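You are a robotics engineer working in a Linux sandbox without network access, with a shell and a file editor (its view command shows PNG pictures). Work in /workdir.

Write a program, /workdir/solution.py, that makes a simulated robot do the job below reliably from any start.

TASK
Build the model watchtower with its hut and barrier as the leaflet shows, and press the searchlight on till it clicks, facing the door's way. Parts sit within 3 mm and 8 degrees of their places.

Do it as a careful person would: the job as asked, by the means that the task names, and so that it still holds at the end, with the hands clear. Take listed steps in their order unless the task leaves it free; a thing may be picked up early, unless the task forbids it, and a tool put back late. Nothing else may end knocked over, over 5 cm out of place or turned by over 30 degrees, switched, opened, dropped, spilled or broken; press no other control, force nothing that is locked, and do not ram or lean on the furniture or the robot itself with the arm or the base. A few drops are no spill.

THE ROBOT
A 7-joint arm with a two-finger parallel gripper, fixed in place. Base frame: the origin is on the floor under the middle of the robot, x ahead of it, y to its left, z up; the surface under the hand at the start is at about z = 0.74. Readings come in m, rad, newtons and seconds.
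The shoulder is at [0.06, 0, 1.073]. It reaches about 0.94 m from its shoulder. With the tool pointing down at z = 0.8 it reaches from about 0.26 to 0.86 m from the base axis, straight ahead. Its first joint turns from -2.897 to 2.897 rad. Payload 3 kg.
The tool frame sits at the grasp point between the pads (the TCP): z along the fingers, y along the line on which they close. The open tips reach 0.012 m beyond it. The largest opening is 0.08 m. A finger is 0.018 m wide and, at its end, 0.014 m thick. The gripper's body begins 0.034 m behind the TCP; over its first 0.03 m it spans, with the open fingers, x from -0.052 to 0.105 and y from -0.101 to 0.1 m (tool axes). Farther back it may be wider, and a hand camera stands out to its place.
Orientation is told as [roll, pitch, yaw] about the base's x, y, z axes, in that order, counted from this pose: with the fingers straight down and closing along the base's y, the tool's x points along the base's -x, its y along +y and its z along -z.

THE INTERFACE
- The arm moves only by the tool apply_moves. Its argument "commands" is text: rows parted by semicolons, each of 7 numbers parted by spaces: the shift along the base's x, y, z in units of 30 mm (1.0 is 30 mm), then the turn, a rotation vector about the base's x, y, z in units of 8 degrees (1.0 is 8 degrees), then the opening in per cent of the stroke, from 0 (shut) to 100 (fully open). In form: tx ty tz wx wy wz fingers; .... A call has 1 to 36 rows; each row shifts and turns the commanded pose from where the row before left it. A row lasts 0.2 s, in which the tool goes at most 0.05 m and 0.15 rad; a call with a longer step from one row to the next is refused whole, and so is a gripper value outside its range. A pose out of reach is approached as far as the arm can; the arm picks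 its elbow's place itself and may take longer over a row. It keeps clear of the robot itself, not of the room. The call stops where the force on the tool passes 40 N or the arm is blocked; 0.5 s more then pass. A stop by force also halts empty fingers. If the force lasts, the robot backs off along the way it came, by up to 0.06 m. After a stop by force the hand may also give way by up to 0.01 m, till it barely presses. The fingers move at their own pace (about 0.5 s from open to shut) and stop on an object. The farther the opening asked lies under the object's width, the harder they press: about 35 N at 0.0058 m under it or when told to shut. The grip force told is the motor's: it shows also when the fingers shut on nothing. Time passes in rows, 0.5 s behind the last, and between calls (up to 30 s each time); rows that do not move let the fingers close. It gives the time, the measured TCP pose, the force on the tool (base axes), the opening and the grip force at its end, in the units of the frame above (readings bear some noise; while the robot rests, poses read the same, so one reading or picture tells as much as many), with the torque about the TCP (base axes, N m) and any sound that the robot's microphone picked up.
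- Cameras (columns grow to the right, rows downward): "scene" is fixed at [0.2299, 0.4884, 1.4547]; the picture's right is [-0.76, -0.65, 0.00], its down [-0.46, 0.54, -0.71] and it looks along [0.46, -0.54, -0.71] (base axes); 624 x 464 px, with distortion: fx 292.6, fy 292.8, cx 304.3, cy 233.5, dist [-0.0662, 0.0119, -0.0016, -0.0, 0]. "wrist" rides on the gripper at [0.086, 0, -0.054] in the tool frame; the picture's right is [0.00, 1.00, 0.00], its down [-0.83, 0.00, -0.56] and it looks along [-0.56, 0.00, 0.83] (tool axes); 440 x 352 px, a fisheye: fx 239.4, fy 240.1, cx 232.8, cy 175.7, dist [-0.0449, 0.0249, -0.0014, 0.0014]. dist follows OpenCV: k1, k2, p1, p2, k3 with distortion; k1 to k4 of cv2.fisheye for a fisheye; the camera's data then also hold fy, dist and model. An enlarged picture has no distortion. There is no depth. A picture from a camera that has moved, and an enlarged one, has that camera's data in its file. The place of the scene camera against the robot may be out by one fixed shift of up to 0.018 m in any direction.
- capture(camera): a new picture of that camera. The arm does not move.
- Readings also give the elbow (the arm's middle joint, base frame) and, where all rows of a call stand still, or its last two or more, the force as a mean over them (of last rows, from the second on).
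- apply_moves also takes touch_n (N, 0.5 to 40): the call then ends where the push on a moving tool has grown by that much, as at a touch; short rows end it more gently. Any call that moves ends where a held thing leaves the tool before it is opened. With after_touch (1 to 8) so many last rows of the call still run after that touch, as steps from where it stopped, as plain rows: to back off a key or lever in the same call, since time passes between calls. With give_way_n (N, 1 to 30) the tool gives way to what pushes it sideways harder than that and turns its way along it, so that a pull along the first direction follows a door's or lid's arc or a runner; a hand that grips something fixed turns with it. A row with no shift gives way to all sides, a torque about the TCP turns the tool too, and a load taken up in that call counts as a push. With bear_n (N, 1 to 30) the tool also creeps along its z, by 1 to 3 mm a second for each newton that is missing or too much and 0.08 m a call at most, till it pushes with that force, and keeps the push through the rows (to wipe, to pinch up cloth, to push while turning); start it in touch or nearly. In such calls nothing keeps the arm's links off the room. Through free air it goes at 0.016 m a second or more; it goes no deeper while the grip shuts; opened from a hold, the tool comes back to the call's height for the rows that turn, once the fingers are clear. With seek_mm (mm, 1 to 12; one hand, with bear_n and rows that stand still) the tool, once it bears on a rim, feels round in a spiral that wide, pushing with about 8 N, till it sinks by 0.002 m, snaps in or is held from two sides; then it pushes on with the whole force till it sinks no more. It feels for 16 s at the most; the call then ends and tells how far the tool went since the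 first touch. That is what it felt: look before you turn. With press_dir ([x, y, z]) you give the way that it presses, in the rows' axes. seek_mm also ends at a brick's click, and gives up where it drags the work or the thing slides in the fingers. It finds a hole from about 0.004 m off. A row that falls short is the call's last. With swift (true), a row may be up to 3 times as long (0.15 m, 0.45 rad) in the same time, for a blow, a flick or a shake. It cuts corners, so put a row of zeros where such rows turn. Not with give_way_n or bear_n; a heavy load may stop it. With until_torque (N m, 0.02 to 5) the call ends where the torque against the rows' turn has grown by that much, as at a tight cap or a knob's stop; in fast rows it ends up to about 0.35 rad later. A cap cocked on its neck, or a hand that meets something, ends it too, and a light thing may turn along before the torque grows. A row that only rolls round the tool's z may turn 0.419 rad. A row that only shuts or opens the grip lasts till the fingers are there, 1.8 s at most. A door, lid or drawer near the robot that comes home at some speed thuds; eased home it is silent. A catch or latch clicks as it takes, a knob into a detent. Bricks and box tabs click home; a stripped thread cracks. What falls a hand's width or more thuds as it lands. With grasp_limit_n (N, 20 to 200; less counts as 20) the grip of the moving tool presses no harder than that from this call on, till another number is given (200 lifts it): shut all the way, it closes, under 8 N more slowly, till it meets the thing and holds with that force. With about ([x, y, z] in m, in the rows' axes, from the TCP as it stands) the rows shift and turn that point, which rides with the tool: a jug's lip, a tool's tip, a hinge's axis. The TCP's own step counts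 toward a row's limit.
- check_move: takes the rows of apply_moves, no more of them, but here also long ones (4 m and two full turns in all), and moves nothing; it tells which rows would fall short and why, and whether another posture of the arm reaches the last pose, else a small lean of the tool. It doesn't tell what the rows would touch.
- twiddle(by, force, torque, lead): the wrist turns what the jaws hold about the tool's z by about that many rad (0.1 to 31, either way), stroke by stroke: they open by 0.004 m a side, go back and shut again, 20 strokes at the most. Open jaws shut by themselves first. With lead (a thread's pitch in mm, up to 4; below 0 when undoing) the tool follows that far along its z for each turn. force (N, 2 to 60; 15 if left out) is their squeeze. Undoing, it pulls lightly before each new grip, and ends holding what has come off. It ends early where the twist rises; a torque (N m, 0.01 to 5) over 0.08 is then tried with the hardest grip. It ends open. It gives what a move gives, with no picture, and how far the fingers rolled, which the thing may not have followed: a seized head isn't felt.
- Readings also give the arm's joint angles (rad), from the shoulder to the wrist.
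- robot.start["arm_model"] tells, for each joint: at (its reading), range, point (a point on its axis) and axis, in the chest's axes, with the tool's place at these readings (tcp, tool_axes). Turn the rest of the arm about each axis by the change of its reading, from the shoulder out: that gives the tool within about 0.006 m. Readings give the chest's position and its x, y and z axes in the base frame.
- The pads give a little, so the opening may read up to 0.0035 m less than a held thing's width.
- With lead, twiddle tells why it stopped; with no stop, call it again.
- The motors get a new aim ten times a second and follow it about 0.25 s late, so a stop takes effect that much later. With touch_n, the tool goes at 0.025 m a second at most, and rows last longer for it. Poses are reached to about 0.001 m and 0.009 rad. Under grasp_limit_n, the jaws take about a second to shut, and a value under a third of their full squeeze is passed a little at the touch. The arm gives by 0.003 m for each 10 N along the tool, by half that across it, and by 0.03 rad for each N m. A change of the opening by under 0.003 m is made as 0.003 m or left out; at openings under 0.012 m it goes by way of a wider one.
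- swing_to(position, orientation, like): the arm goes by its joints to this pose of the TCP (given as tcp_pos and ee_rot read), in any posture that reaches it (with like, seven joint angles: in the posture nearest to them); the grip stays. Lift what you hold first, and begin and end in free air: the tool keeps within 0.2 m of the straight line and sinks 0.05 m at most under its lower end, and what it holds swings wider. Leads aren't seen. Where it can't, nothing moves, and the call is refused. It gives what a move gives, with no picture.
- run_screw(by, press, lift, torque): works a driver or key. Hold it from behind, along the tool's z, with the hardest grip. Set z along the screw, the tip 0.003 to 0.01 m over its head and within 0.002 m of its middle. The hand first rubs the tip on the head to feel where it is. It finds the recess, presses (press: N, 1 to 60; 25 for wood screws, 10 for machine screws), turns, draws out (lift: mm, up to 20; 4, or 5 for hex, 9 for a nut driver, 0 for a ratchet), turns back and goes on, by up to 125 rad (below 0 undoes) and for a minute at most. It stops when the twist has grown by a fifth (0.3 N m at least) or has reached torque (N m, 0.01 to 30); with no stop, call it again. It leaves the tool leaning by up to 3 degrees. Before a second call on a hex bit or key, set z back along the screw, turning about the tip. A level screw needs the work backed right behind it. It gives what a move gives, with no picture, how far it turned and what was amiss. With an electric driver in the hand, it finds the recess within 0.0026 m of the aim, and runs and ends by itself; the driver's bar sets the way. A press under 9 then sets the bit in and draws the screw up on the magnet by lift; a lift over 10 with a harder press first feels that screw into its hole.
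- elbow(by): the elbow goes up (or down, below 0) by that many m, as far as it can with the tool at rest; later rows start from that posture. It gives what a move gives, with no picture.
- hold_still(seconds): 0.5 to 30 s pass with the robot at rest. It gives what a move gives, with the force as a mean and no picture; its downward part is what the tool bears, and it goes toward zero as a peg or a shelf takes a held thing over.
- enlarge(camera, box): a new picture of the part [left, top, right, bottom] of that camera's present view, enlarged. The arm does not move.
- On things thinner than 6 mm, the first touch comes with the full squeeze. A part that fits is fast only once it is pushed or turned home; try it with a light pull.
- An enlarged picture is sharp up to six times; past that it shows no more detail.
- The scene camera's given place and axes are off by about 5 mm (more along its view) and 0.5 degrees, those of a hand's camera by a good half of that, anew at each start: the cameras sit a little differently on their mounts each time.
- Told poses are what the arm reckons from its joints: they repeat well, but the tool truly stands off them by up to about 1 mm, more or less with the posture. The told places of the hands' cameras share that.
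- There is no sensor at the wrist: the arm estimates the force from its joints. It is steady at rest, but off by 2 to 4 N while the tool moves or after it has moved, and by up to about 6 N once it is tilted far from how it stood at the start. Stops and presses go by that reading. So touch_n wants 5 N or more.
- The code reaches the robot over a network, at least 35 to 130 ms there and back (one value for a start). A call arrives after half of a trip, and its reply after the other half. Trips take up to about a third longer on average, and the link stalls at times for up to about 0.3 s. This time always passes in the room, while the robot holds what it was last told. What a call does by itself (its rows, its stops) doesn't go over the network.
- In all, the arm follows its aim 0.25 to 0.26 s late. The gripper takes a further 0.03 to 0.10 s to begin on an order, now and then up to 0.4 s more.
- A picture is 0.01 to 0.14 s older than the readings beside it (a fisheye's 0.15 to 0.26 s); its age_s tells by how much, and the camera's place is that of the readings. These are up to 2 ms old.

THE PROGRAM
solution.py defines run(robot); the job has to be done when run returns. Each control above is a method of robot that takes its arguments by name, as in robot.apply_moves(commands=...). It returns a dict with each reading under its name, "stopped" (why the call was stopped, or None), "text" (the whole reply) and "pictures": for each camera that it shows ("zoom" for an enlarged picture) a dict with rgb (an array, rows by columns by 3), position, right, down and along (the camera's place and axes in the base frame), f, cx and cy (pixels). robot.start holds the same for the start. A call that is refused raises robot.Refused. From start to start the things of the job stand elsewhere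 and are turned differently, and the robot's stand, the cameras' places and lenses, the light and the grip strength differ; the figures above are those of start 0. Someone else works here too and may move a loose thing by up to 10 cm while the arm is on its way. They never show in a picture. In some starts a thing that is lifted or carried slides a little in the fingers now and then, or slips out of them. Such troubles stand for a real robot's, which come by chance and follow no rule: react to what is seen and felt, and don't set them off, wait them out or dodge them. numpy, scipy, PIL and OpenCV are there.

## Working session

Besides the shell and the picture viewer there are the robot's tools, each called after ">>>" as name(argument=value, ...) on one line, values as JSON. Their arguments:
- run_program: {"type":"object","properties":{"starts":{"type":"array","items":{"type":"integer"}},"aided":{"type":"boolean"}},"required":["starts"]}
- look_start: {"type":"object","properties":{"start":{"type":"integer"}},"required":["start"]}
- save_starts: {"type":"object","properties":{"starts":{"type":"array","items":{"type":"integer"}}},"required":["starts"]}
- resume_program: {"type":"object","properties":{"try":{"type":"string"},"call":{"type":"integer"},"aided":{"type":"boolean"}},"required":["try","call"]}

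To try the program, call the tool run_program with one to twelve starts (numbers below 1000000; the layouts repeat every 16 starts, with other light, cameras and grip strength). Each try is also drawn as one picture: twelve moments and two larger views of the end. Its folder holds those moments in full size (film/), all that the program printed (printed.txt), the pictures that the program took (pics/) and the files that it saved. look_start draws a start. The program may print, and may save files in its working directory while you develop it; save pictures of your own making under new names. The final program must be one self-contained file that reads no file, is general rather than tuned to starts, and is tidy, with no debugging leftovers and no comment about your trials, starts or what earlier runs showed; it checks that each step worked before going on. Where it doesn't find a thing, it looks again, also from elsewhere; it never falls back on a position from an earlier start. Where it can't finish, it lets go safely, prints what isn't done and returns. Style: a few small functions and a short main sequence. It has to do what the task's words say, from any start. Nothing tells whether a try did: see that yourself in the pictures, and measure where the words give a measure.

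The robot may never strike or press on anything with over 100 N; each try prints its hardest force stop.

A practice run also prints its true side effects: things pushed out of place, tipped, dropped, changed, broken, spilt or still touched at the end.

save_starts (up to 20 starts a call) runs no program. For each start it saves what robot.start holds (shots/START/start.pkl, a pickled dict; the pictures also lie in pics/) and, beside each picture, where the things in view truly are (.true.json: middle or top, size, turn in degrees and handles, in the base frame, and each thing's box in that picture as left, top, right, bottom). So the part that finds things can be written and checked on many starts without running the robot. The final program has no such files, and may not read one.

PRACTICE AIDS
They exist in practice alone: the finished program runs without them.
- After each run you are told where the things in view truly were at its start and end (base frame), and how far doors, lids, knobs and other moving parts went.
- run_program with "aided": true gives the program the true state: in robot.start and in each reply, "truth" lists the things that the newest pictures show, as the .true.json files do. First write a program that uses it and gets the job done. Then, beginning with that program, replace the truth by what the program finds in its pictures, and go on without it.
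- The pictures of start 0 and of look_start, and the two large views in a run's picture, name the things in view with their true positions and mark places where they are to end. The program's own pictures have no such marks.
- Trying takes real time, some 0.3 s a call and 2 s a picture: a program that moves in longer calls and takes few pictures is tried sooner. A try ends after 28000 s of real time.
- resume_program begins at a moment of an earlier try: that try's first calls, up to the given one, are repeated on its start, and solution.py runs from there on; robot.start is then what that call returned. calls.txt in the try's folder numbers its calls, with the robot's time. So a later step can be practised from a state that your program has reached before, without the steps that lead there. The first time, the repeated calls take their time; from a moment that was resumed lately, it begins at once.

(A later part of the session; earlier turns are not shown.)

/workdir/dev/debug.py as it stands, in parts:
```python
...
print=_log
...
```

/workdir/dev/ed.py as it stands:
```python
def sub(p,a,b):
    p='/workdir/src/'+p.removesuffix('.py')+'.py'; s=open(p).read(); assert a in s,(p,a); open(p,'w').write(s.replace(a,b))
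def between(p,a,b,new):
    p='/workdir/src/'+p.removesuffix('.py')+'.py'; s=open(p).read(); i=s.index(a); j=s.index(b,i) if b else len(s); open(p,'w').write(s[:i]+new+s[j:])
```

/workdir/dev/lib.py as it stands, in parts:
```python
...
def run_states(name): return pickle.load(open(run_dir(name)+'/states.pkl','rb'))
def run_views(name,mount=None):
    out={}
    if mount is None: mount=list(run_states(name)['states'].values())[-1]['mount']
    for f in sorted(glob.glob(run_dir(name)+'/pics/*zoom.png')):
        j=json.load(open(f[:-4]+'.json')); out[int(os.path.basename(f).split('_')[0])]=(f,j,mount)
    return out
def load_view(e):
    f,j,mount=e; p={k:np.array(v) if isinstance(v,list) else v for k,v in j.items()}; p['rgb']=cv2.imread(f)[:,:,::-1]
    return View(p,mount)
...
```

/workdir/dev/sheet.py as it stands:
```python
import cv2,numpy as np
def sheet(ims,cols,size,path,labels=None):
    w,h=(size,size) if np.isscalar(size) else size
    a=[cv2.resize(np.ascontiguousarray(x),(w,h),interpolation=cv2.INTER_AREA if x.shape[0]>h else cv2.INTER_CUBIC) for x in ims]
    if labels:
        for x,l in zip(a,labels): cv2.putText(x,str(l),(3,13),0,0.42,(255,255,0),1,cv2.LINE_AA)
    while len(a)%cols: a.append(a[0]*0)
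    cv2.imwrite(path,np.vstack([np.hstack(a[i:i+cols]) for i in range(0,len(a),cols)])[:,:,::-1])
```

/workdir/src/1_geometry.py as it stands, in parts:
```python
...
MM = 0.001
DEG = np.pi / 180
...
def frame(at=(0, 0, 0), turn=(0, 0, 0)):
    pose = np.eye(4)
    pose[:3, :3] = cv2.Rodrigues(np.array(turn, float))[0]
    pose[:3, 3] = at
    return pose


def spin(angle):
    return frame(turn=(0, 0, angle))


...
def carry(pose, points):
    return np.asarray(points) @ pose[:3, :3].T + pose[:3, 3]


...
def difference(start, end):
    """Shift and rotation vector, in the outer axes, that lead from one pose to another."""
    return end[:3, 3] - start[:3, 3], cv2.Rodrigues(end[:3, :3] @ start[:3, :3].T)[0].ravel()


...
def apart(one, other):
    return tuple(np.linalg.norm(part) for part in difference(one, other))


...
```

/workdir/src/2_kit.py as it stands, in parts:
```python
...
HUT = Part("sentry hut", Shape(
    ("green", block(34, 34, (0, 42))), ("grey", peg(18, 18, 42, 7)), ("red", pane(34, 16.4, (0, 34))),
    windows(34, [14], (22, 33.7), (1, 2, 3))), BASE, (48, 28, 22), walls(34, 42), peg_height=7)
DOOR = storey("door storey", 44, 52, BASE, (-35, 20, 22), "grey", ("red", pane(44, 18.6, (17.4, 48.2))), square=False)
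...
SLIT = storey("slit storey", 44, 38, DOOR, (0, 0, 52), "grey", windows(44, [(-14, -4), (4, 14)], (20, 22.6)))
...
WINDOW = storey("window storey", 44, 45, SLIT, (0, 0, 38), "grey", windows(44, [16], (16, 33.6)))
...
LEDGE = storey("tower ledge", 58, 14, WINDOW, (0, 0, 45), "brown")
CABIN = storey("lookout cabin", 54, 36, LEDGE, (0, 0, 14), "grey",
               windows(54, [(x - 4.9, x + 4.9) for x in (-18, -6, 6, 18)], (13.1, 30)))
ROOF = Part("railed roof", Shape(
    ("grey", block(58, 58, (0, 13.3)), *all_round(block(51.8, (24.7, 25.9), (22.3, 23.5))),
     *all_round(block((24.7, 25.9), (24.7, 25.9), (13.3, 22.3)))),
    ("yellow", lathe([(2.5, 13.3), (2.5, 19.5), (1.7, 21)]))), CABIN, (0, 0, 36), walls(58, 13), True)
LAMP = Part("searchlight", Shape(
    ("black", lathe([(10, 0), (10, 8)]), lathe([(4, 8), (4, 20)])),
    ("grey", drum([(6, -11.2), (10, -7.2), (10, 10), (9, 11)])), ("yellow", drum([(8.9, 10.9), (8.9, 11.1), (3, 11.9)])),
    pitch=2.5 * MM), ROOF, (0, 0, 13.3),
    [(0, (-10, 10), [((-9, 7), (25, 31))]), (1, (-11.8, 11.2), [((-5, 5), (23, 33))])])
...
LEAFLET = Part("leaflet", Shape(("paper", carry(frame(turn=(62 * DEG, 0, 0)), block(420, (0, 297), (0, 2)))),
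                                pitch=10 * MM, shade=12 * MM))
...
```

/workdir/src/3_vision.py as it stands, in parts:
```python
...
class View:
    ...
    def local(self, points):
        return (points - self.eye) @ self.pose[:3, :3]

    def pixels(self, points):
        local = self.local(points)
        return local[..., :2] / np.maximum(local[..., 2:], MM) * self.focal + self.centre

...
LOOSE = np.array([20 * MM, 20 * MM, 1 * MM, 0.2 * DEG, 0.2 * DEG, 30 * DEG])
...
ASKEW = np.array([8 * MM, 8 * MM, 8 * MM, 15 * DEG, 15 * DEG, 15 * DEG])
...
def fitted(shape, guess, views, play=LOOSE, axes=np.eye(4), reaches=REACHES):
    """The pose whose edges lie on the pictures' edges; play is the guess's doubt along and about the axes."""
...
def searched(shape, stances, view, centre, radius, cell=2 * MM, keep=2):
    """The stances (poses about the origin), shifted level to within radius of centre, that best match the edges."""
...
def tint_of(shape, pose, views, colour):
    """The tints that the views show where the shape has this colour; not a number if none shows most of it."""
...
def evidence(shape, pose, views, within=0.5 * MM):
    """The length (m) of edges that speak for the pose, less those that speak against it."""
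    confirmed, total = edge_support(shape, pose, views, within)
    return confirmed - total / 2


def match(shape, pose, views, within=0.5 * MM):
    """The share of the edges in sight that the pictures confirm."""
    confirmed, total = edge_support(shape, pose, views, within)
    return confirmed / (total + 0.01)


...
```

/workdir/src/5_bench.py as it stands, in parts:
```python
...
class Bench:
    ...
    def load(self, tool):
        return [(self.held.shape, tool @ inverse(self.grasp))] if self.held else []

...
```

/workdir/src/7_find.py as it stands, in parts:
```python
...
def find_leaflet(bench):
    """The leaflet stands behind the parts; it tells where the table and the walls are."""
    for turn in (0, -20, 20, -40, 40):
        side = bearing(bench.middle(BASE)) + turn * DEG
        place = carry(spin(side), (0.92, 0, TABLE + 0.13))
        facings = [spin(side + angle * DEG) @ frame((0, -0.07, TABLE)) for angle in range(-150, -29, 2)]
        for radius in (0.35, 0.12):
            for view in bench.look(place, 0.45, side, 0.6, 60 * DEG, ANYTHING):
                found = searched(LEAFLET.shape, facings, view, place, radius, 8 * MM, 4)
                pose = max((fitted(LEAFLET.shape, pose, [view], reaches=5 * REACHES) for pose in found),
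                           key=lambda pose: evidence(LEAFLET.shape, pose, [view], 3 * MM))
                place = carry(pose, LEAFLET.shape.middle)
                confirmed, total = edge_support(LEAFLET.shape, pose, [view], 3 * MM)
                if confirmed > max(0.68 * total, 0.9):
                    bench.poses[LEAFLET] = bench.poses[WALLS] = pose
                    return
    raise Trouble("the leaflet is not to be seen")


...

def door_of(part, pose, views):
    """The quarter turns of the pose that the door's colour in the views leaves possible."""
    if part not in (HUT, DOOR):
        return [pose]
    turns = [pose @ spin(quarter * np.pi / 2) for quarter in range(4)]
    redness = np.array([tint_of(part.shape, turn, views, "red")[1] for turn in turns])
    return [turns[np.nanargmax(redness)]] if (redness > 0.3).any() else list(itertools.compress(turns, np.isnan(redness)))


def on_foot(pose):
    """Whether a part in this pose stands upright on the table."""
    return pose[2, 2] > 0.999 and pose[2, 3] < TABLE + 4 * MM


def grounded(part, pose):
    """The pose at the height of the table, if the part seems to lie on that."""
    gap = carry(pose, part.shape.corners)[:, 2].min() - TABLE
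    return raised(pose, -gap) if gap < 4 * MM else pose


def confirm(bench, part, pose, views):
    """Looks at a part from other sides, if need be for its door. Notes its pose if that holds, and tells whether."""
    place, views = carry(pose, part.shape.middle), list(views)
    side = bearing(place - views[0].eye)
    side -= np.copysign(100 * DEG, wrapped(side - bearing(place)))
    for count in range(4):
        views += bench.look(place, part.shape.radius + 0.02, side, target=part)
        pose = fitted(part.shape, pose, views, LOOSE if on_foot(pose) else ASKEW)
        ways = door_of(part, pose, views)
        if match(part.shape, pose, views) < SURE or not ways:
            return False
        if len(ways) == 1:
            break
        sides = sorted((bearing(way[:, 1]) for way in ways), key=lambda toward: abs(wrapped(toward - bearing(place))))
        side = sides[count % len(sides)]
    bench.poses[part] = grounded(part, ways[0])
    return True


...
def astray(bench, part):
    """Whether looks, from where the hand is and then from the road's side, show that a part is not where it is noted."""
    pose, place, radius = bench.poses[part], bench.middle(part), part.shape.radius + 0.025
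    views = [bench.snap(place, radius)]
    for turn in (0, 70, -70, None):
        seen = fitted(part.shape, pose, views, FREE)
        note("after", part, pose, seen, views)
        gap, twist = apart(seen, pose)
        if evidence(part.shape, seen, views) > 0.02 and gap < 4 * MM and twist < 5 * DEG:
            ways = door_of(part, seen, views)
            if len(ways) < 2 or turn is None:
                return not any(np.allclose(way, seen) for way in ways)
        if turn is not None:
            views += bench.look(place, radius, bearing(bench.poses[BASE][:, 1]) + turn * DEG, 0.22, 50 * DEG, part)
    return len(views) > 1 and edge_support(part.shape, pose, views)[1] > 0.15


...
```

>>> run_program(starts=[123,126,127,119,113,116], aided=true)

```text
start 123: the program ran to its end; ended at 708 s after 406 calls; force stops 0; side effects: none; picture: runs/027_start123/film.png
truly, at the start (base frame, m): tower base middle [0.729, 0.183, 0.755], turned -90.0 degrees; door storey middle [0.565, -0.144, 0.77], turned -94.0 degrees; slit storey middle [0.563, 0.452, 0.763], turned 146.0 degrees; window storey middle [0.599, 0.092, 0.766], turned -8.0 degrees; tower ledge middle [0.528, 0.338, 0.751], turned -58.0 degrees; lookout cabin middle [0.76, 0.355, 0.762], turned -94.0 degrees; railed roof middle [0.704, 0.016, 0.752], turned -120.0 degrees; door stair middle [0.751, 0.467, 0.749], turned -28.0 degrees; sentry hut middle [0.572, 0.209, 0.764], turned -122.0 degrees; pointed roof middle [0.547, -0.073, 0.751], turned -114.0 degrees; striped barrier middle [0.473, 0.04, 0.752], turned -29.0 degrees; searchlight middle [0.651, -0.164, 0.75], turned 127.0 degrees
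truly, at the end (base frame, m): tower base middle [0.729, 0.183, 0.755], turned -90.0 degrees; door storey middle [0.749, 0.218, 0.792], turned -90.0 degrees; slit storey middle [0.749, 0.218, 0.837], turned 90.0 degrees; window storey middle [0.749, 0.218, 0.878], turned 0.0 degrees; tower ledge middle [0.749, 0.218, 0.908], turned -89.0 degrees; lookout cabin middle [0.749, 0.218, 0.933], turned 1.0 degrees; railed roof middle [0.75, 0.217, 0.959], turned -89.0 degrees; door stair middle [0.714, 0.218, 0.771], turned -90.0 degrees; sentry hut middle [0.757, 0.135, 0.786], turned -90.0 degrees; pointed roof middle [0.757, 0.135, 0.815], turned 0.0 degrees; striped barrier middle [0.687, 0.148, 0.774], turned -89.0 degrees; searchlight middle [0.749, 0.217, 0.979], turned -89.0 degrees; leaflet middle [0.927, 0.165, 0.873], turned -90.0 degrees
cpu 126 built 11 ['#315 the fingers did not close on the railed roof', 'stop:searchlight']

start 126: the program ran to its end; ended at 691 s after 424 calls; force stops 0; side effects: none; picture: runs/027_start126/film.png
truly, at the start (base frame, m): tower base middle [0.693, 0.151, 0.755], turned 25.0 degrees; door storey middle [0.519, 0.132, 0.77], turned 149.0 degrees; slit storey middle [0.763, 0.379, 0.763], turned -136.0 degrees; window storey middle [0.757, -0.17, 0.766], turned 106.0 degrees; tower ledge middle [0.593, 0.496, 0.751], turned -168.0 degrees; lookout cabin middle [0.5, 0.228, 0.762], turned -123.0 degrees; railed roof middle [0.584, -0.104, 0.752], turned 8.0 degrees; door stair middle [0.585, 0.278, 0.749], turned -30.0 degrees; sentry hut middle [0.458, 0.503, 0.764], turned 54.0 degrees; pointed roof middle [0.661, 0.381, 0.751], turned 166.0 degrees; striped barrier middle [0.759,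 -0.015, 0.752], turned 139.0 degrees; searchlight middle [0.42, 0.164, 0.75], turned -180.0 degrees
truly, at the end (base frame, m): tower base middle [0.693, 0.151, 0.755], turned 25.0 degrees; door storey middle [0.653, 0.154, 0.792], turned 24.0 degrees; slit storey middle [0.653, 0.155, 0.837], turned -66.0 degrees; window storey middle [0.653, 0.154, 0.878], turned 114.0 degrees; tower ledge middle [0.654, 0.154, 0.908], turned -156.0 degrees; lookout cabin middle [0.654, 0.154, 0.933], turned -156.0 degrees; railed roof middle [0.655, 0.154, 0.959], turned 24.0 degrees; door stair middle [0.668, 0.123, 0.771], turned 24.0 degrees; sentry hut middle [0.725, 0.196, 0.786], turned 25.0 degrees; pointed roof middle [0.725, 0.197, 0.815], turned 115.0 degrees; striped barrier middle [0.742, 0.127, 0.774], turned 25.0 degrees; searchlight middle [0.655, 0.154, 0.979], turned 24.0 degrees; leaflet middle [0.934, 0.225, 0.873], turned -90.0 degrees
cpu 98 built 11 ['stop:stair', '#297 the tower ledge is not where it was', 'stop:searchlight']

start 127: the program ran to its end; ended at 830 s after 518 calls; force stops 0; side effects: none; picture: runs/027_start127/film.png
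truly, at the start (base frame, m): tower base middle [0.707, 0.252, 0.755], turned -103.0 degrees; door storey middle [0.826, 0.021, 0.77], turned 124.0 degrees; slit storey middle [0.708, 0.512, 0.763], turned 42.0 degrees; window storey middle [0.412, 0.25, 0.766], turned -105.0 degrees; tower ledge middle [0.692, 0.415, 0.751], turned 57.0 degrees; lookout cabin middle [0.538, 0.404, 0.762], turned -130.0 degrees; railed roof middle [0.61, -0.083, 0.752], turned 102.0 degrees; door stair middle [0.697, 0.597, 0.749], turned -154.0 degrees; sentry hut middle [0.48, 0.523, 0.764], turned 115.0 degrees; pointed roof middle [0.492, 0.113, 0.751], turned 178.0 degrees; striped barrier middle [0.562, 0.309, 0.752], turned -157.0 degrees; searchlight middle [0.652, 0.018, 0.75], turned 121.0 degrees
truly, at the end (base frame, m): tower base middle [0.707, 0.252, 0.755], turned -103.0 degrees; door storey middle [0.734, 0.281, 0.792], turned -103.0 degrees; slit storey middle [0.734, 0.282, 0.837], turned -13.0 degrees; window storey middle [0.734, 0.282, 0.878], turned -103.0 degrees; tower ledge middle [0.735, 0.282, 0.908], turned 77.0 degrees; lookout cabin middle [0.735, 0.282, 0.933], turned -103.0 degrees; railed roof middle [0.735, 0.282, 0.959], turned 167.0 degrees; door stair middle [0.7, 0.289, 0.771], turned -103.0 degrees; sentry hut middle [0.723, 0.199, 0.786], turned -103.0 degrees; pointed roof middle [0.723, 0.199, 0.815], turned 167.0 degrees; striped barrier middle [0.657, 0.227, 0.774], turned -103.0 degrees; searchlight middle [0.735, 0.282, 0.979], turned -103.0 degrees
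cpu 127 built 11 ['drag:stair', 'stop:stair', '#383 the railed roof left the fingers', 'stop:searchlight', '#446 the searchlight left the fingers', 'stop:searchlight']

start 119: the program ran to its end; ended at 691 s after 419 calls; force stops 0; side effects: none; picture: runs/027_start119/film.png
truly, at the start (base frame, m): tower base middle [0.516, 0.029, 0.755], turned -43.0 degrees; door storey middle [0.84, -0.1, 0.77], turned 132.0 degrees; slit storey middle [0.779, 0.286, 0.763], turned 112.0 degrees; window storey middle [0.731, 0.116, 0.766], turned -4.0 degrees; tower ledge middle [0.505, 0.243, 0.751], turned 135.0 degrees; lookout cabin middle [0.647, 0.196, 0.762], turned -151.0 degrees; railed roof middle [0.485, -0.147, 0.752], turned 68.0 degrees; door stair middle [0.623, 0.366, 0.749], turned -171.0 degrees; sentry hut middle [0.754, 0.191, 0.764], turned -127.0 degrees; pointed roof middle [0.716, -0.032, 0.751], turned 132.0 degrees; striped barrier middle [0.699, -0.249, 0.752], turned -125.0 degrees; searchlight middle [0.744, 0.05, 0.75], turned -101.0 degrees
truly, at the end (base frame, m): tower base middle [0.516, 0.029, 0.755], turned -44.0 degrees; door storey middle [0.505, 0.068, 0.792], turned -44.0 degrees; slit storey middle [0.505, 0.068, 0.837], turned 136.0 degrees; window storey middle [0.506, 0.068, 0.878], turned 46.0 degrees; tower ledge middle [0.506, 0.068, 0.908], turned 46.0 degrees; lookout cabin middle [0.507, 0.068, 0.933], turned -134.0 degrees; railed roof middle [0.507, 0.067, 0.959], turned 46.0 degrees; door stair middle [0.481, 0.042, 0.771], turned -44.0 degrees; sentry hut middle [0.57, 0.016, 0.786], turned -44.0 degrees; pointed roof middle [0.57, 0.017, 0.815], turned 136.0 degrees; striped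 barrier middle [0.512, -0.025, 0.774], turned -44.0 degrees; searchlight middle [0.506, 0.067, 0.979], turned -44.0 degrees; leaflet middle [0.929, 0.159, 0.873], turned -91.0 degrees
cpu 125 built 11 ['stop:searchlight', 'stop:searchlight']

start 113: the program ran to its end; ended at 688 s after 438 calls; force stops 0; side effects: none; picture: runs/027_start113/film.png
truly, at the start (base frame, m): tower base middle [0.6, -0.221, 0.755], turned 97.0 degrees; door storey middle [0.598, -0.484, 0.77], turned -69.0 degrees; slit storey middle [0.615, 0.026, 0.763], turned -62.0 degrees; window storey middle [0.396, -0.476, 0.766], turned 55.0 degrees; tower ledge middle [0.773, -0.295, 0.751], turned -127.0 degrees; lookout cabin middle [0.814, 0.006, 0.762], turned -55.0 degrees; railed roof middle [0.356, -0.264, 0.752], turned 141.0 degrees; door stair middle [0.639, -0.387, 0.749], turned -2.0 degrees; sentry hut middle [0.945, -0.072, 0.764], turned 104.0 degrees; pointed roof middle [0.512, -0.342, 0.751], turned -156.0 degrees; striped barrier middle [0.431, -0.382, 0.752], turned -42.0 degrees; searchlight middle [0.433, -0.624, 0.75], turned -7.0 degrees
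truly, at the end (base frame, m): tower base middle [0.6, -0.222, 0.755], turned 97.0 degrees; door storey middle [0.584, -0.259, 0.792], turned 97.0 degrees; slit storey middle [0.584, -0.259, 0.837], turned -83.0 degrees; window storey middle [0.584, -0.259, 0.878], turned 97.0 degrees; tower ledge middle [0.584, -0.259, 0.908], turned -173.0 degrees; lookout cabin middle [0.584, -0.259, 0.933], turned -83.0 degrees; railed roof middle [0.584, -0.259, 0.959], turned -173.0 degrees; door stair middle [0.618, -0.254, 0.771], turned 97.0 degrees; sentry hut middle [0.566, -0.177, 0.786], turned 97.0 degrees; pointed roof middle [0.566, -0.177, 0.815], turned -173.0 degrees; striped barrier middle [0.637, -0.182, 0.774], turned 97.0 degrees; searchlight middle [0.584, -0.259, 0.98], turned 97.0 degrees; leaflet middle [0.834, -0.48, 0.873], turned -135.0 degrees
cpu 106 built 11 ['drag:hut', '#318 the fingers did not close on the tower ledge', 'stop:searchlight']

start 116: the program ran to its end; ended at 690 s after 434 calls; force stops 0; side effects: none; picture: runs/027_start116/film.png
truly, at the start (base frame, m): tower base middle [0.308, 0.567, 0.755], turned -44.0 degrees; door storey middle [0.433, 0.36, 0.77], turned 74.0 degrees; slit storey middle [0.019, 0.696, 0.763], turned 137.0 degrees; window storey middle [0.592, 0.432, 0.766], turned 139.0 degrees; tower ledge middle [0.264, 0.844, 0.751], turned 122.0 degrees; lookout cabin middle [0.143, 0.615, 0.762], turned -93.0 degrees; railed roof middle [0.474, 0.584, 0.752], turned 97.0 degrees; door stair middle [0.046, 0.803, 0.749], turned 76.0 degrees; sentry hut middle [0.354, 0.765, 0.764], turned 139.0 degrees; pointed roof middle [0.393, 0.645, 0.751], turned -136.0 degrees; striped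 barrier middle [0.545, 0.537, 0.752], turned 37.0 degrees; searchlight middle [0.496, 0.439, 0.75], turned -151.0 degrees
truly, at the end (base frame, m): tower base middle [0.309, 0.569, 0.755], turned -45.0 degrees; door storey middle [0.299, 0.608, 0.792], turned -45.0 degrees; slit storey middle [0.298, 0.608, 0.837], turned 135.0 degrees; window storey middle [0.299, 0.608, 0.878], turned 135.0 degrees; tower ledge middle [0.299, 0.609, 0.908], turned 135.0 degrees; lookout cabin middle [0.299, 0.609, 0.933], turned -45.0 degrees; railed roof middle [0.299, 0.609, 0.959], turned 135.0 degrees; door stair middle [0.274, 0.583, 0.771], turned -45.0 degrees; sentry hut middle [0.363, 0.555, 0.786], turned -45.0 degrees; pointed roof middle [0.363, 0.555, 0.815], turned -135.0 degrees; striped barrier middle [0.304, 0.514, 0.774], turned -46.0 degrees; searchlight middle [0.299, 0.609, 0.979], turned -46.0 degrees
cpu 100 built 11 ['drag:ledge', 'stop:searchlight']
```

```bash
cd /workdir; for s in 123 113 127; do echo == $s; grep -B7 TROUBLE runs/027_start$s/log.txt | cut -c1-175; grep -h "heard" runs/027_start$s/log.txt | cut -c1-150; done; tail -12 runs/027_start113/log.txt | cut -c1-170; cat > dev/lean.py <<'E'
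from lib import *
for r in sorted(glob.glob('/workdir/runs/0*')):
    if not os.path.exists(r+'/states.pkl'): continue
    d=pickle.load(open(r+'/states.pkl','rb')); T=d['truth']; s=d['states'][max(d['states'])]
    if len(s['built'])<12 or 'tower base' not in T: continue
    B=frame(T['tower base']['centre'])@spin(T['tower base']['yaw']*DEG); ax=carry(B,(-.035,.02,0))[:2]
    print(r[-12:],' '.join('(%4.1f %4.1f)'%tuple((np.array(T[p.name]['centre'][:2])-ax)*1000) for p in (DOOR,SLIT,WINDOW,LEDGE,CABIN,ROOF,LAMP)),T['searchlight']['centre'][2])
E
OMP_NUM_THREADS=1 python dev/lean.py
```

```text
== 123
300 536s support tower ledge [ 0.  -1.8 -0. ] [ 0.   0.  -0.1] m0.85/0.06 [749.1 219.4 908.2] T[749 219 908] y-90 t0
300 536s aim [-0.4  0.4  0.7] [-0.3 -0.4  0.1]
301 540s down T [ 0.1 -0.1  0.8] [-0.  -0.   0.4] [2.4, -4.4, 2.6]
305 543s after lookout cabin [0.1 0.3 0.7] [-0.5  0.2  0.6] m0.85/0.51 [749.6 220.6 933.7] T[749 218 933] y1 t0
305 543s plan railed roof FINAL grasp [ 0.   0.  16.5] z[ 0.  0. -1.] x[-1.  0.  0.] span58 open74/74 goal[749.5 220.1 947. ] up1.0 j3 0.0/0.0 cpu105
310 552s take railed roof [-0.1 -0.3 -0.6] [-0.   0.   0.3] m0.71/1.00 [705.5  17.8 751.2] T[704  16 752] y-120 t0
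312 557s grip 16.0 0.5 [-0.3, -2.2, 6.3]
315 560s TROUBLE the fingers did not close on the railed roof
  #392 apply_moves None {'heard': 'snap'}
== 113
302 477s support tower base [-0.  -0.6 -0.1] [ 0.   0.  -0.1] m0.84/0.50 [ 598.6 -221.5  754.2] T[ 600 -222  755] y97 t0
302 477s aim [1.1 0.3 0.1] [-0.5 -0.4  0.1]
303 480s down T [0.6 0.3 2.4] [ 0.3 -0.  -0.1] [0.2, -0.5, 1.3]
307 484s after striped barrier [-1.1 -0.9 -0.5] [-0.3 -0.   0.3] m0.94/0.30 [ 636.7 -181.1  773.6] T[ 637 -182  774] y97 t0
307 484s plan tower ledge FINAL grasp [ 0.   0.  16.5] z[ 0.  0. -1.] x[-0.  1.  0.] span58 open74/74 goal[ 583.9 -257.4  897. ] up1.0 j3 0.0/0.0 cpu76
312 491s take tower ledge [-2.7  1.8 -0. ] [0.  0.  0.1] m0.91/0.53 [ 772.2 -293.4  751. ] T[ 773 -295  751] y-127 t0
315 496s grip -15.0 0.1 [-0.2, -1.1, -0.1]
318 500s TROUBLE the fingers did not close on the tower ledge
  #423 apply_moves stopped in row 14: the force on the tool changed by as much as was asked; the commanded po {'heard': 'snap'}
== 127
369 598s aim [-0.   0.5 -0.3] [ 0.  -0.2 -0.5]
370 602s down T [-0.1  0.3 -0.1] [0.  0.2 0. ] [-0.3, -0.2, 1.8]
374 605s after lookout cabin [0.5 1.1 0.7] [ 0.4  0.1 -0. ] m0.87/0.67 [733.9 282.5 933.7] T[734 283 933] y-103 t0
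374 605s plan railed roof FINAL grasp [ 0.   0.  16.5] z[ 0.  0. -1.] x[-1.  0.  0.] span58 open74/74 goal[733.4 281.6 947. ] up1.0 j3 0.0/0.0 cpu103
378 614s take railed roof [-0.5 -0.6 -0.3] [ 0.1  0.  -0. ] m0.74/1.01 [608.5 -83.  751.5] T[610 -83 752] y102 t0
381 619s grip -0.5 24.3 [-0.9, 0.2, -0.4]
  #383 apply_moves stopped in row 2: the held thing left the tool; the commanded pose is now the measured one 
383 622s TROUBLE the railed roof left the fingers
--
432 708s down T [-0.2  0.4 -2. ] [-0.4  0.2 -0.3] [0.2, -0.1, 2.1]
436 711s after searchlight [ 0.1 -0.1 -1.5] [ 0.1  0.1 -0.1] m0.82/0.26 [466.7 343.9 759.8] T[466 343 759] y36 t0
436 711s plan searchlight FINAL grasp [ 0.  -0.3 27.5] z[-0.2  0.  -1. ] x[ 1.  -0.  -0.2] span23 open39/39 goal[733.4 281.6 960.3] up1.0 j3 0.0/0.0 cpu119
440 716s take searchlight [ 1.7  0.7 -0. ] [ 0.   0.1 -1. ] m0.75/0.25 [468.3 344.7 761.3] T[466 343 759] y36 t0
443 721s grip -0.3 24.0 [0.1, 0.8, 2.1]
  ~446 like [ 0.5  0.4  0.   1.8  0.1  1.  -2.1] got [ 0.5  0.4  0.   1.9  0.   0.9 -2.5] from [ 0.6  0.3  0.1  2.1 -0.   0.9 -3.1]
  #446 swing_to the held thing left the tool; the commanded pose is now the measured one {'heard': 'thud'}
446 726s TROUBLE the searchlight left the fingers
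  #446 swing_to the held thing left the tool; the commanded pose is now the measured one {'heard': 'thud'}
  #506 apply_moves None {'heard': 'snap'}
422 673s aim [-1.1  0.5 -0.9] [-0.4 -0.1 -0.4]
  #423 apply_moves stopped in row 14: the force on the tool changed by as much as was asked; the commanded po {'heard': 'snap'}
423 677s down T [0.3 0.2 1.5] [-0.2  0.1 -0.1] [-0.2, -0.8, 0.4]
427 680s after searchlight [-0.8 -2.   4. ] [-0.1  0.8  0.7] m0.80/0.22 [ 583.8 -259.3  983.3] T[ 584 -259  980] y97 t0
430 684s after searchlight [-0.4 -1.1  1.2] [-0.3  0.2  0.5] m0.76/0.52 [ 583.9 -258.4  980.5] T[ 584 -259  980] y97 t0
432 686s seen tower base [ 0.1 -1.6  2. ] [ 0.  -0.4  0.4] m0.77/2.02 [ 599.7 -221.9  757.1] T[ 600 -222  755] y97 t0
433 686s after searchlight [-0.4  0.3  2.3] [-0.1 -0.5  0.4] m0.85/0.30 [ 584.  -258.7  981.6] T[ 584 -259  980] y97 t0
434 686s after striped barrier [-1.2 -0.2  0.7] [0.2 0.4 0.2] m0.89/0.42 [ 636.5 -181.8  774.6] T[ 637 -182  774] y97 t0
435 686s after door stair [-1.7 -0.2 -0.1] [-0.5 -0.5  0.3] m0.85/0.22 [ 617.1 -254.9  770.9] T[ 618 -254  771] y97 t0
436 686s after pointed roof [-3.7  0.5 -1.9] [-0.2  0.2  0.1] m0.73/0.36 [ 562.4 -177.2  813.6] T[ 566 -177  815] y-173 t0
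438 688s after pointed roof [-3.4  0.5 -1.4] [-0.3  0.2  0.2] m0.65/0.62 [ 562.7 -177.1  814.2] T[ 566 -177  815] y-173 t0
All parts are in place.
/019_start54 ( 0.3 -0.0) ( 0.3 -0.0) ( 0.3 -0.0) ( 0.3 -0.0) ( 0.3 -0.0) ( 0.3 -0.0) ( 1.3 -0.0) 0.979
/019_start64 ( 0.9  0.0) ( 0.9  0.0) (-0.1  0.0) ( 0.9  1.0) ( 0.9  1.0) ( 0.9  1.0) (-0.1  1.0) 0.979
/020_start56 ( 0.5  0.6) ( 0.5  0.6) ( 0.5  0.6) ( 1.5  1.6) ( 1.5  0.6) ( 1.5  0.6) ( 1.5  0.6) 0.979
/020_start57 ( 1.0  0.3) ( 1.0  0.3) ( 1.0  0.3) ( 1.0  0.3) ( 1.0  0.3) ( 1.0  1.3) ( 1.0  1.3) 0.979
/020_start84 ( 0.6  0.1) ( 0.6  0.1) ( 0.6  0.1) ( 0.6  1.1) ( 0.6  1.1) ( 0.6  1.1) ( 0.6  1.1) 0.979
021_start101 (-0.2 -0.5) (-0.2 -0.5) (-0.2 -0.5) (-0.2  0.5) (-0.2 -0.5) (-0.2 -0.5) (-0.2 -0.5) 0.979
021_start103 ( 0.3 -0.7) ( 0.3 -0.7) ( 0.3 -0.7) (-0.7 -0.7) (-0.7 -0.7) (-0.7 -0.7) (-1.7 -0.7) 0.979
/021_start97 (-0.4  0.2) (-0.4  0.2) ( 0.6  0.2) ( 0.6 -0.8) ( 0.6 -0.8) ( 0.6  0.2) ( 0.6  0.2) 0.979
/021_start98 ( 0.2  0.3) ( 0.2  0.3) ( 0.2  1.3) ( 0.2  1.3) (-0.8  1.3) (-0.8  1.3) (-0.8  0.3) 0.979
/021_start99 (-0.2 -0.3) ( 0.8  0.7) ( 0.8  0.7) ( 0.8  0.7) ( 1.8  0.7) ( 1.8  1.7) ( 0.8  1.7) 0.979
024_start108 ( 0.4  0.8) ( 0.4  0.8) ( 0.4  0.8) ( 0.4  0.8) ( 0.4  0.8) ( 0.4  0.8) (-0.6  0.8) 0.979
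024_start109 ( 0.2  0.3) ( 0.2  0.3) ( 0.2  0.3) ( 0.2  1.3) ( 1.2  1.3) ( 1.2  1.3) ( 0.2  1.3) 0.979
024_start122 ( 0.3 -0.2) ( 0.3 -0.2) ( 0.3 -0.2) ( 0.3 -0.2) ( 0.3 -0.2) ( 1.3  0.8) ( 1.3 -0.2) 0.979
027_start113 (-0.4  0.2) (-0.4  0.2) (-0.4  0.2) (-0.4  0.2) (-0.4  0.2) (-0.4  0.2) (-0.4  0.2) 0.98
027_start116 ( 0.6  0.1) (-0.4  0.1) ( 0.6  0.1) ( 0.6  1.1) ( 0.6  1.1) ( 0.6  1.1) ( 0.6  1.1) 0.979
027_start119 ( 0.3  0.3) ( 0.3  0.3) ( 1.3  0.3) ( 1.3  0.3) ( 2.3  0.3) ( 2.3 -0.7) ( 1.3 -0.7) 0.979
027_start123 ( 0.0  0.0) ( 0.0  0.0) ( 0.0  0.0) ( 0.0  0.0) ( 0.0  0.0) ( 1.0 -1.0) ( 0.0 -1.0) 0.979
027_start126 ( 0.2 -0.3) ( 0.2  0.7) ( 0.2 -0.3) ( 1.2 -0.3) ( 1.2 -0.3) ( 2.2 -0.3) ( 2.2 -0.3) 0.979
027_start127 (-0.4 -0.6) (-0.4  0.4) (-0.4  0.4) ( 0.6  0.4) ( 0.6  0.4) ( 0.6  0.4) ( 0.6  0.4) 0.979
```

```bash
cd /workdir; grep -A6 TROUBLE runs/027_start123/log.txt | cut -c1-175; grep -A6 TROUBLE runs/027_start113/log.txt | cut -c1-175; cat dev/ims.py; OMP_NUM_THREADS=1 python dev/ims.py 027_start113 after,seen -8:
```

```text
315 560s TROUBLE the fingers did not close on the railed roof
Trying anew: the fingers did not close on the railed roof.
324 574s plan railed roof FINAL grasp [ 0.  0. 18.] z[-0.2  0.  -1. ] x[-1.   0.   0.2] span58 open74/74 goal[749.5 220.1 947. ] up1.0 j3 0.0/0.0 cpu112
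328 583s take railed roof [-1.1 -0.3 -0.3] [-0.   0.   0.1] m0.79/1.02 [633.4  55.8 751.5] T[633  55 752] y-119 t0
331 589s grip -0.7 28.6 [1.0, -0.6, 1.1]
335 594s held railed roof [ 0.8  0.  -0.9] [ 0.7  0.  -0.2] m0.74/0.96
335 594s support lookout cabin [ 0.5 -0.6  0.4] [ 0.1 -0.   0.6] m0.72/0.58 [750.  219.5 933.4] T[749 218 933] y1 t0
318 500s TROUBLE the fingers did not close on the tower ledge
Trying anew: the fingers did not close on the tower ledge.
326 511s plan tower ledge FINAL grasp [ 0.   0.  16.5] z[ 0.  0. -1.] x[-0. -1.  0.] span58 open74/74 goal[ 583.9 -257.4  897. ] up1.0 j3 0.0/0.0 cpu80
331 519s take tower ledge [-0.7  0.3  0.5] [ 0.   0.  -0.1] m0.89/0.53 [ 725.  -237.4  751.5] T[ 726 -238  751] y-127 t0
334 524s grip -0.7 28.2 [0.6, 0.7, -1.1]
338 529s held tower ledge [ 0.4 -0.1 -5.8] [1.5 0.3 0. ] m0.86/0.45
338 529s support window storey [-0.4 -1.4  0. ] [0.2 0.1 0.7] m0.79/0.44 [ 583.5 -258.9  878.5] T[ 584 -260  878] y97 t0
import sys,pickle,glob
sys.path.insert(0,'/workdir/dev')
from sheet import sheet
d=sorted(glob.glob('/workdir/runs/'+sys.argv[1]+'*'))[0]
I,L=pickle.load(open(d+'/ims.pkl','rb'))
import cv2; I=[cv2.imdecode(x,1) for x in I]
sel=[i for i,l in enumerate(L) if len(sys.argv)<3 or any(k in l for k in sys.argv[2].split(','))]
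if len(sys.argv)>3: sel=sel[eval('slice(%s)'%sys.argv[3])]
n=len(sel); cols=min(n,6 if n>12 else 4 if n>6 else 3)
sheet([I[i] for i in sel],cols,min(450,1500//cols),'/workdir/tmp_ims.png',[L[i] for i in sel])
print(n)Traceback (most recent call last):
  File "/workdir/dev/ims.py", line 8, in <module>
    if len(sys.argv)>3: sel=sel[eval('slice(%s)'%sys.argv[3])]
                                ~~~~^^^^^^^^^^^^^^^^^^^^^^^^^
  File "<string>", line 1
    slice(-8:)
            ^
SyntaxError: invalid syntax
```

View /workdir/tmp_ims.png

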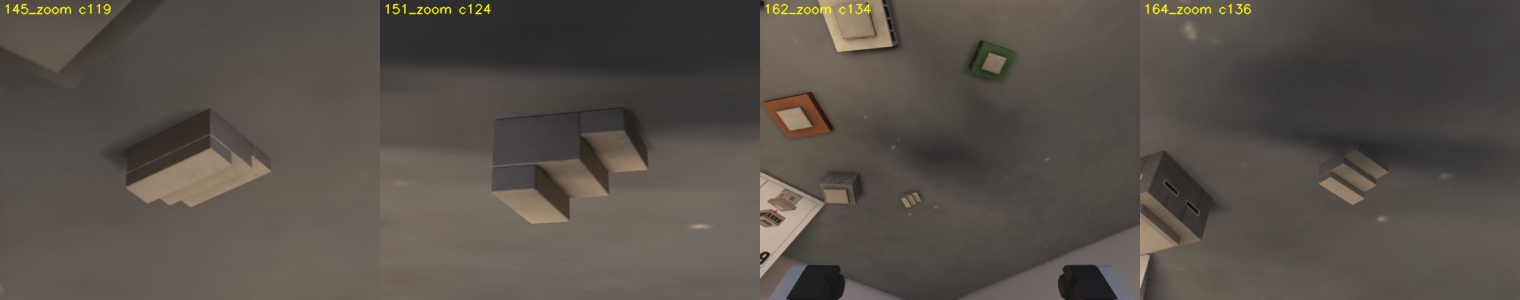

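```bash
cd /workdir; OMP_NUM_THREADS=1 python dev/ims.py 027_start113 after,seen -8,None
```

```text
8
```

View /workdir/tmp_ims.png

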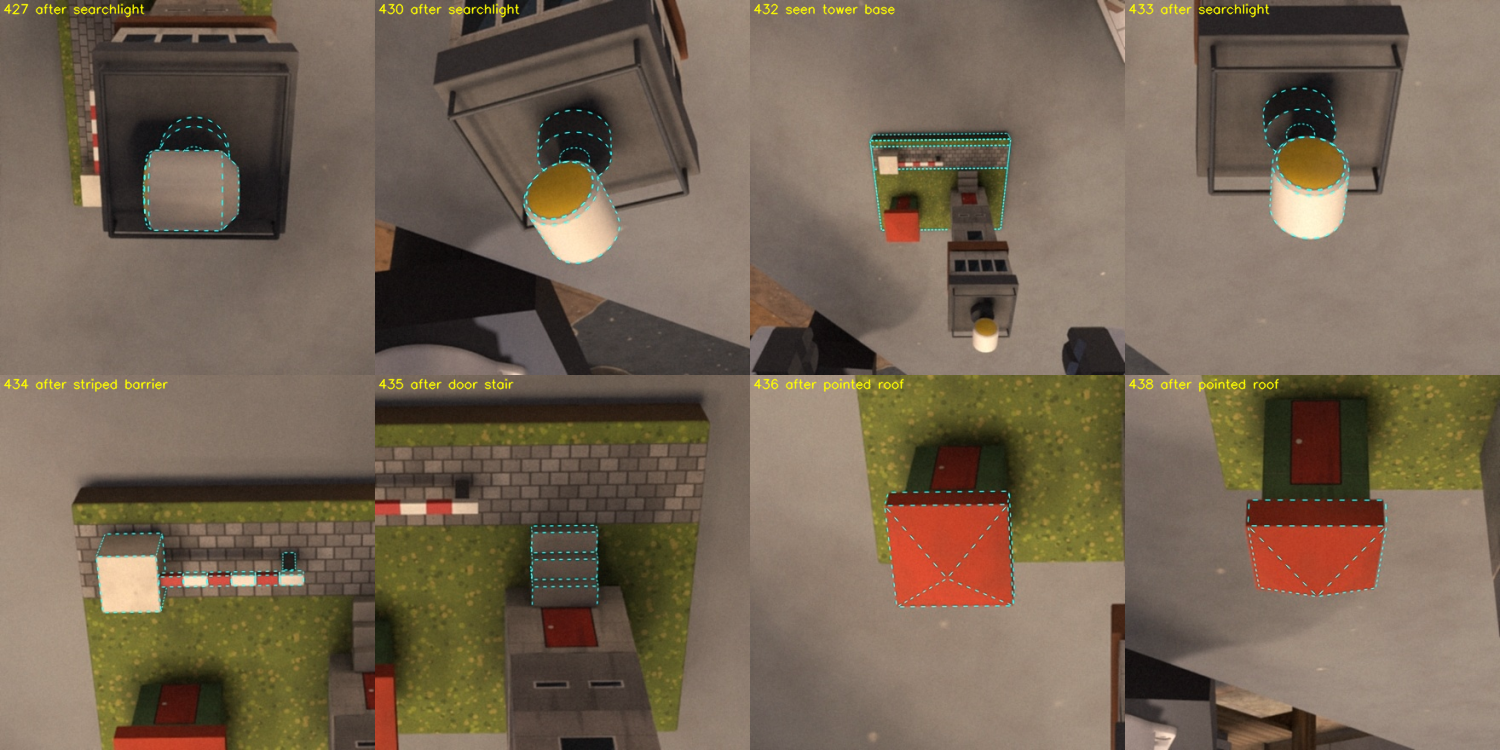

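```bash
cd /workdir; cat > tmp/e.py <<'E'
import sys; sys.path.insert(0,'/workdir/dev')
from ed import *
between('7_find','def door_of','def on_foot','''def facings(part, pose, views):
    """The turns of the pose about its upright that the colour of a door or lens in the views leaves possible."""
    if part not in (HUT, DOOR, LAMP):
        return [pose]
    colour, hue, quarters = ("yellow", 2, (0, 2)) if part is LAMP else ("red", 1, range(4))
    turns = [pose @ spin(quarter * np.pi / 2) for quarter in quarters]
    strengths = np.array([tint_of(part.shape, turn, views, colour)[hue] for turn in turns])
    if (strengths > 0.3).any():
        return [turns[np.nanargmax(strengths)]]
    return list(itertools.compress(turns, np.isnan(strengths)))


''')
sub('7_find','door_of(','facings(')
sub('7_find','if need be for its door.','if need be for its front.')
sub('7_find','''        facings = [spin(side + angle * DEG)''','''        turned = [spin(side + angle * DEG)''')
sub('7_find','searched(LEAFLET.shape, facings,','searched(LEAFLET.shape, turned,')
sub('7_find','''        gap, twist = apart(seen, pose)
        if evidence(part.shape, seen, views) > 0.02 and gap < 4 * MM and twist < 5 * DEG:
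''','''        shift, twist = difference(pose, seen)
        gap = np.linalg.norm(shift @ views[-1].pose[:3, :3] * (1, 1, 0.5))
        if evidence(part.shape, seen, views) > 0.02 and gap < 4 * MM and np.linalg.norm(twist) < 5 * DEG:
''')
sub('7_find','''    bench.poses[part] = grounded(part, ways[0])
''','''    bench.poses[part] = grounded(part, fitted(part.shape, ways[0], views, LOOSE if on_foot(pose) else ASKEW))
''')
E
python tmp/e.py; cat > tmp/a1.py <<'E'
import sys; sys.path.insert(0,'/workdir/dev')
from lib import *
for r in sorted(glob.glob('/workdir/runs/02*')):
    name=os.path.basename(r)
    if not os.path.exists(r+'/states.pkl'): continue
    S=run_states(name)['states']; c0=min(S); s=S[c0]
    if 'searchlight' not in s['poses']: continue
    pose=s['poses']['searchlight']; mid=carry(pose,LAMP.shape.middle)
    calls=[int(l.split()[0]) for l in open(r+'/calls.txt') if 'enlarge' in l]; V=run_views(name); out=[]
    for c,k in zip(calls,sorted(V)):
        if c>c0 or V[k][1]['f']<800: continue
        v=load_view(V[k]); px=v.pixels(mid)
        if np.linalg.norm(px-v.size/2)<v.size[0]*.3 and v.local(mid)[2]>0 and match(LAMP.shape,pose,[v])>.5:
            out.append('%.2f/%.2f'%tuple(tint_of(LAMP.shape,pose@spin(a),[v],'yellow')[2] for a in (0,np.pi)))
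    print(name,out)
E
OMP_NUM_THREADS=1 python tmp/a1.py
```

```text
020_start56 ['nan/-0.08']
020_start57 ['0.67/nan']
020_start82 ['0.67/nan']
020_start84 ['nan/nan']
021_start101 ['nan/0.05']
021_start103 []
021_start106 ['0.74/nan']
021_start97 ['0.75/nan']
021_start98 ['0.62/nan']
021_start99 ['0.73/nan']
024_start107 ['nan/nan']
024_start108 ['0.62/nan']
024_start109 ['nan/0.02']
024_start110 ['nan/nan']
024_start111 ['0.56/nan']
024_start122 ['0.77/nan']
027_start113 ['0.77/nan']
027_start116 ['nan/nan']
027_start119 []
027_start123 ['nan/nan']
027_start126 ['nan/nan']
027_start127 []
```

```bash
cd /workdir; awk 'length>120{print FILENAME":"FNR": "$0}' src/*.py; python -m pyflakes --version; python -m flake8 --version
```

```text
src/2_kit.py:81: STAIR = Part("door stair", Shape(("grey", *[block(24, y, z) for y, z in TREADS]), pitch=3 * MM), BASE, (-35, -10.85, 22),
src/2_kit.py:82:              [(0, (-12, 12), TREADS), *[(1, (y[0], 8), [((-12, 12), (z[1] - 6, z[1]))]) for y, z in TREADS]], peg_height=5)
src/2_kit.py:97:     ("grey", drum([(6, -11.2), (10, -7.2), (10, 10), (9, 11)])), ("yellow", drum([(8.9, 10.9), (8.9, 11.1), (3, 11.9)])),
src/2_kit.py:116: FINGER = Shape(("grey", block(18, (0, 14), (-8, 12)), np.vstack([block(18, (6, 14), (-8, -7)), block(21, (12, 27), (-26, -24))]),
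src/3_vision.py:29:         self.told[:3, :3] = Rotation.from_matrix(np.array([picture[k] for k in ("right", "down", "along")]).T).as_matrix()
src/3_vision.py:85:         return steps[2:-2][best] + (after - before) / np.maximum(4 * here - 2 * (before + after), 1e-6) * (peak > 0), peak
src/3_vision.py:154:         columns, rows = (np.clip(a / z * np.float32(view.focal * shrink) + np.float32((c + 0.5) * shrink + 1.5), 0, n - 1).astype(np.int32)
src/3_vision.py:215:     plain = (sample(cv2.merge([edges] * 3), pixels)[..., 0] < 0.13) & (np.abs(tints(view, pixels)[..., 1:]).max(-1) < 0.1)
src/4_arm.py:120:             self.state = self.robot.swing_to(position=pose[:3, 3].tolist(), orientation=turned.tolist(), like=joints.tolist())
src/5_bench.py:112:             if min(rooms) < room or min(map(self.lowest, tools)) < self.floor - 0.012 or min(map(off_robot, tools)) < 0.22:
src/5_bench.py:126:                 stations = np.insert(stations, 1, (stations + fold * FOLD).clip(*(self.arm.limits + [0.1, -0.1]).T), axis=0)
src/5_bench.py:173:                 if np.linalg.norm(np.cross(self.middle(part) - eye, unit(point - eye))) < part.shape.radius + 1.5 * radius]
src/6_plan.py:6: Carry = collections.namedtuple("Carry", "grasp span family goal taking leaving postures final dragged", defaults=[False] * 2)
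src/6_plan.py:59:             strain = 1.5 * np.arccos(-tools[:, 2, 2].clip(-1, 1)) ** 2 + 8 * np.maximum(0, 0.25 - ease) + 0.5 * np.abs(joints[:, TWIST])
src/6_plan.py:75:         """The cost of cramped room at a grasp, and the opening to use. Near grasps that must fail too are struck off."""
src/6_plan.py:181:     """Tool poses that lean out from the robot and close, squarely or not, on the least area of two flanks; and widths."""
src/7_find.py:141:             likely, doubtful = ([(view.eye, spot) for spot in spots if bench.on_table(spot)] for spots in lone_corners(view))
src/7_find.py:182:             found = [pose for pose in found if evidence(part.shape, pose, [view]) > 0.02 and stands_out(bench, part, pose, view)]
src/7_find.py:200:     """Whether looks, from where the hand is and then from the road's side, show that a part is not where it is noted."""
python3.13: No module named pyflakes
python3.13: No module named flake8
```

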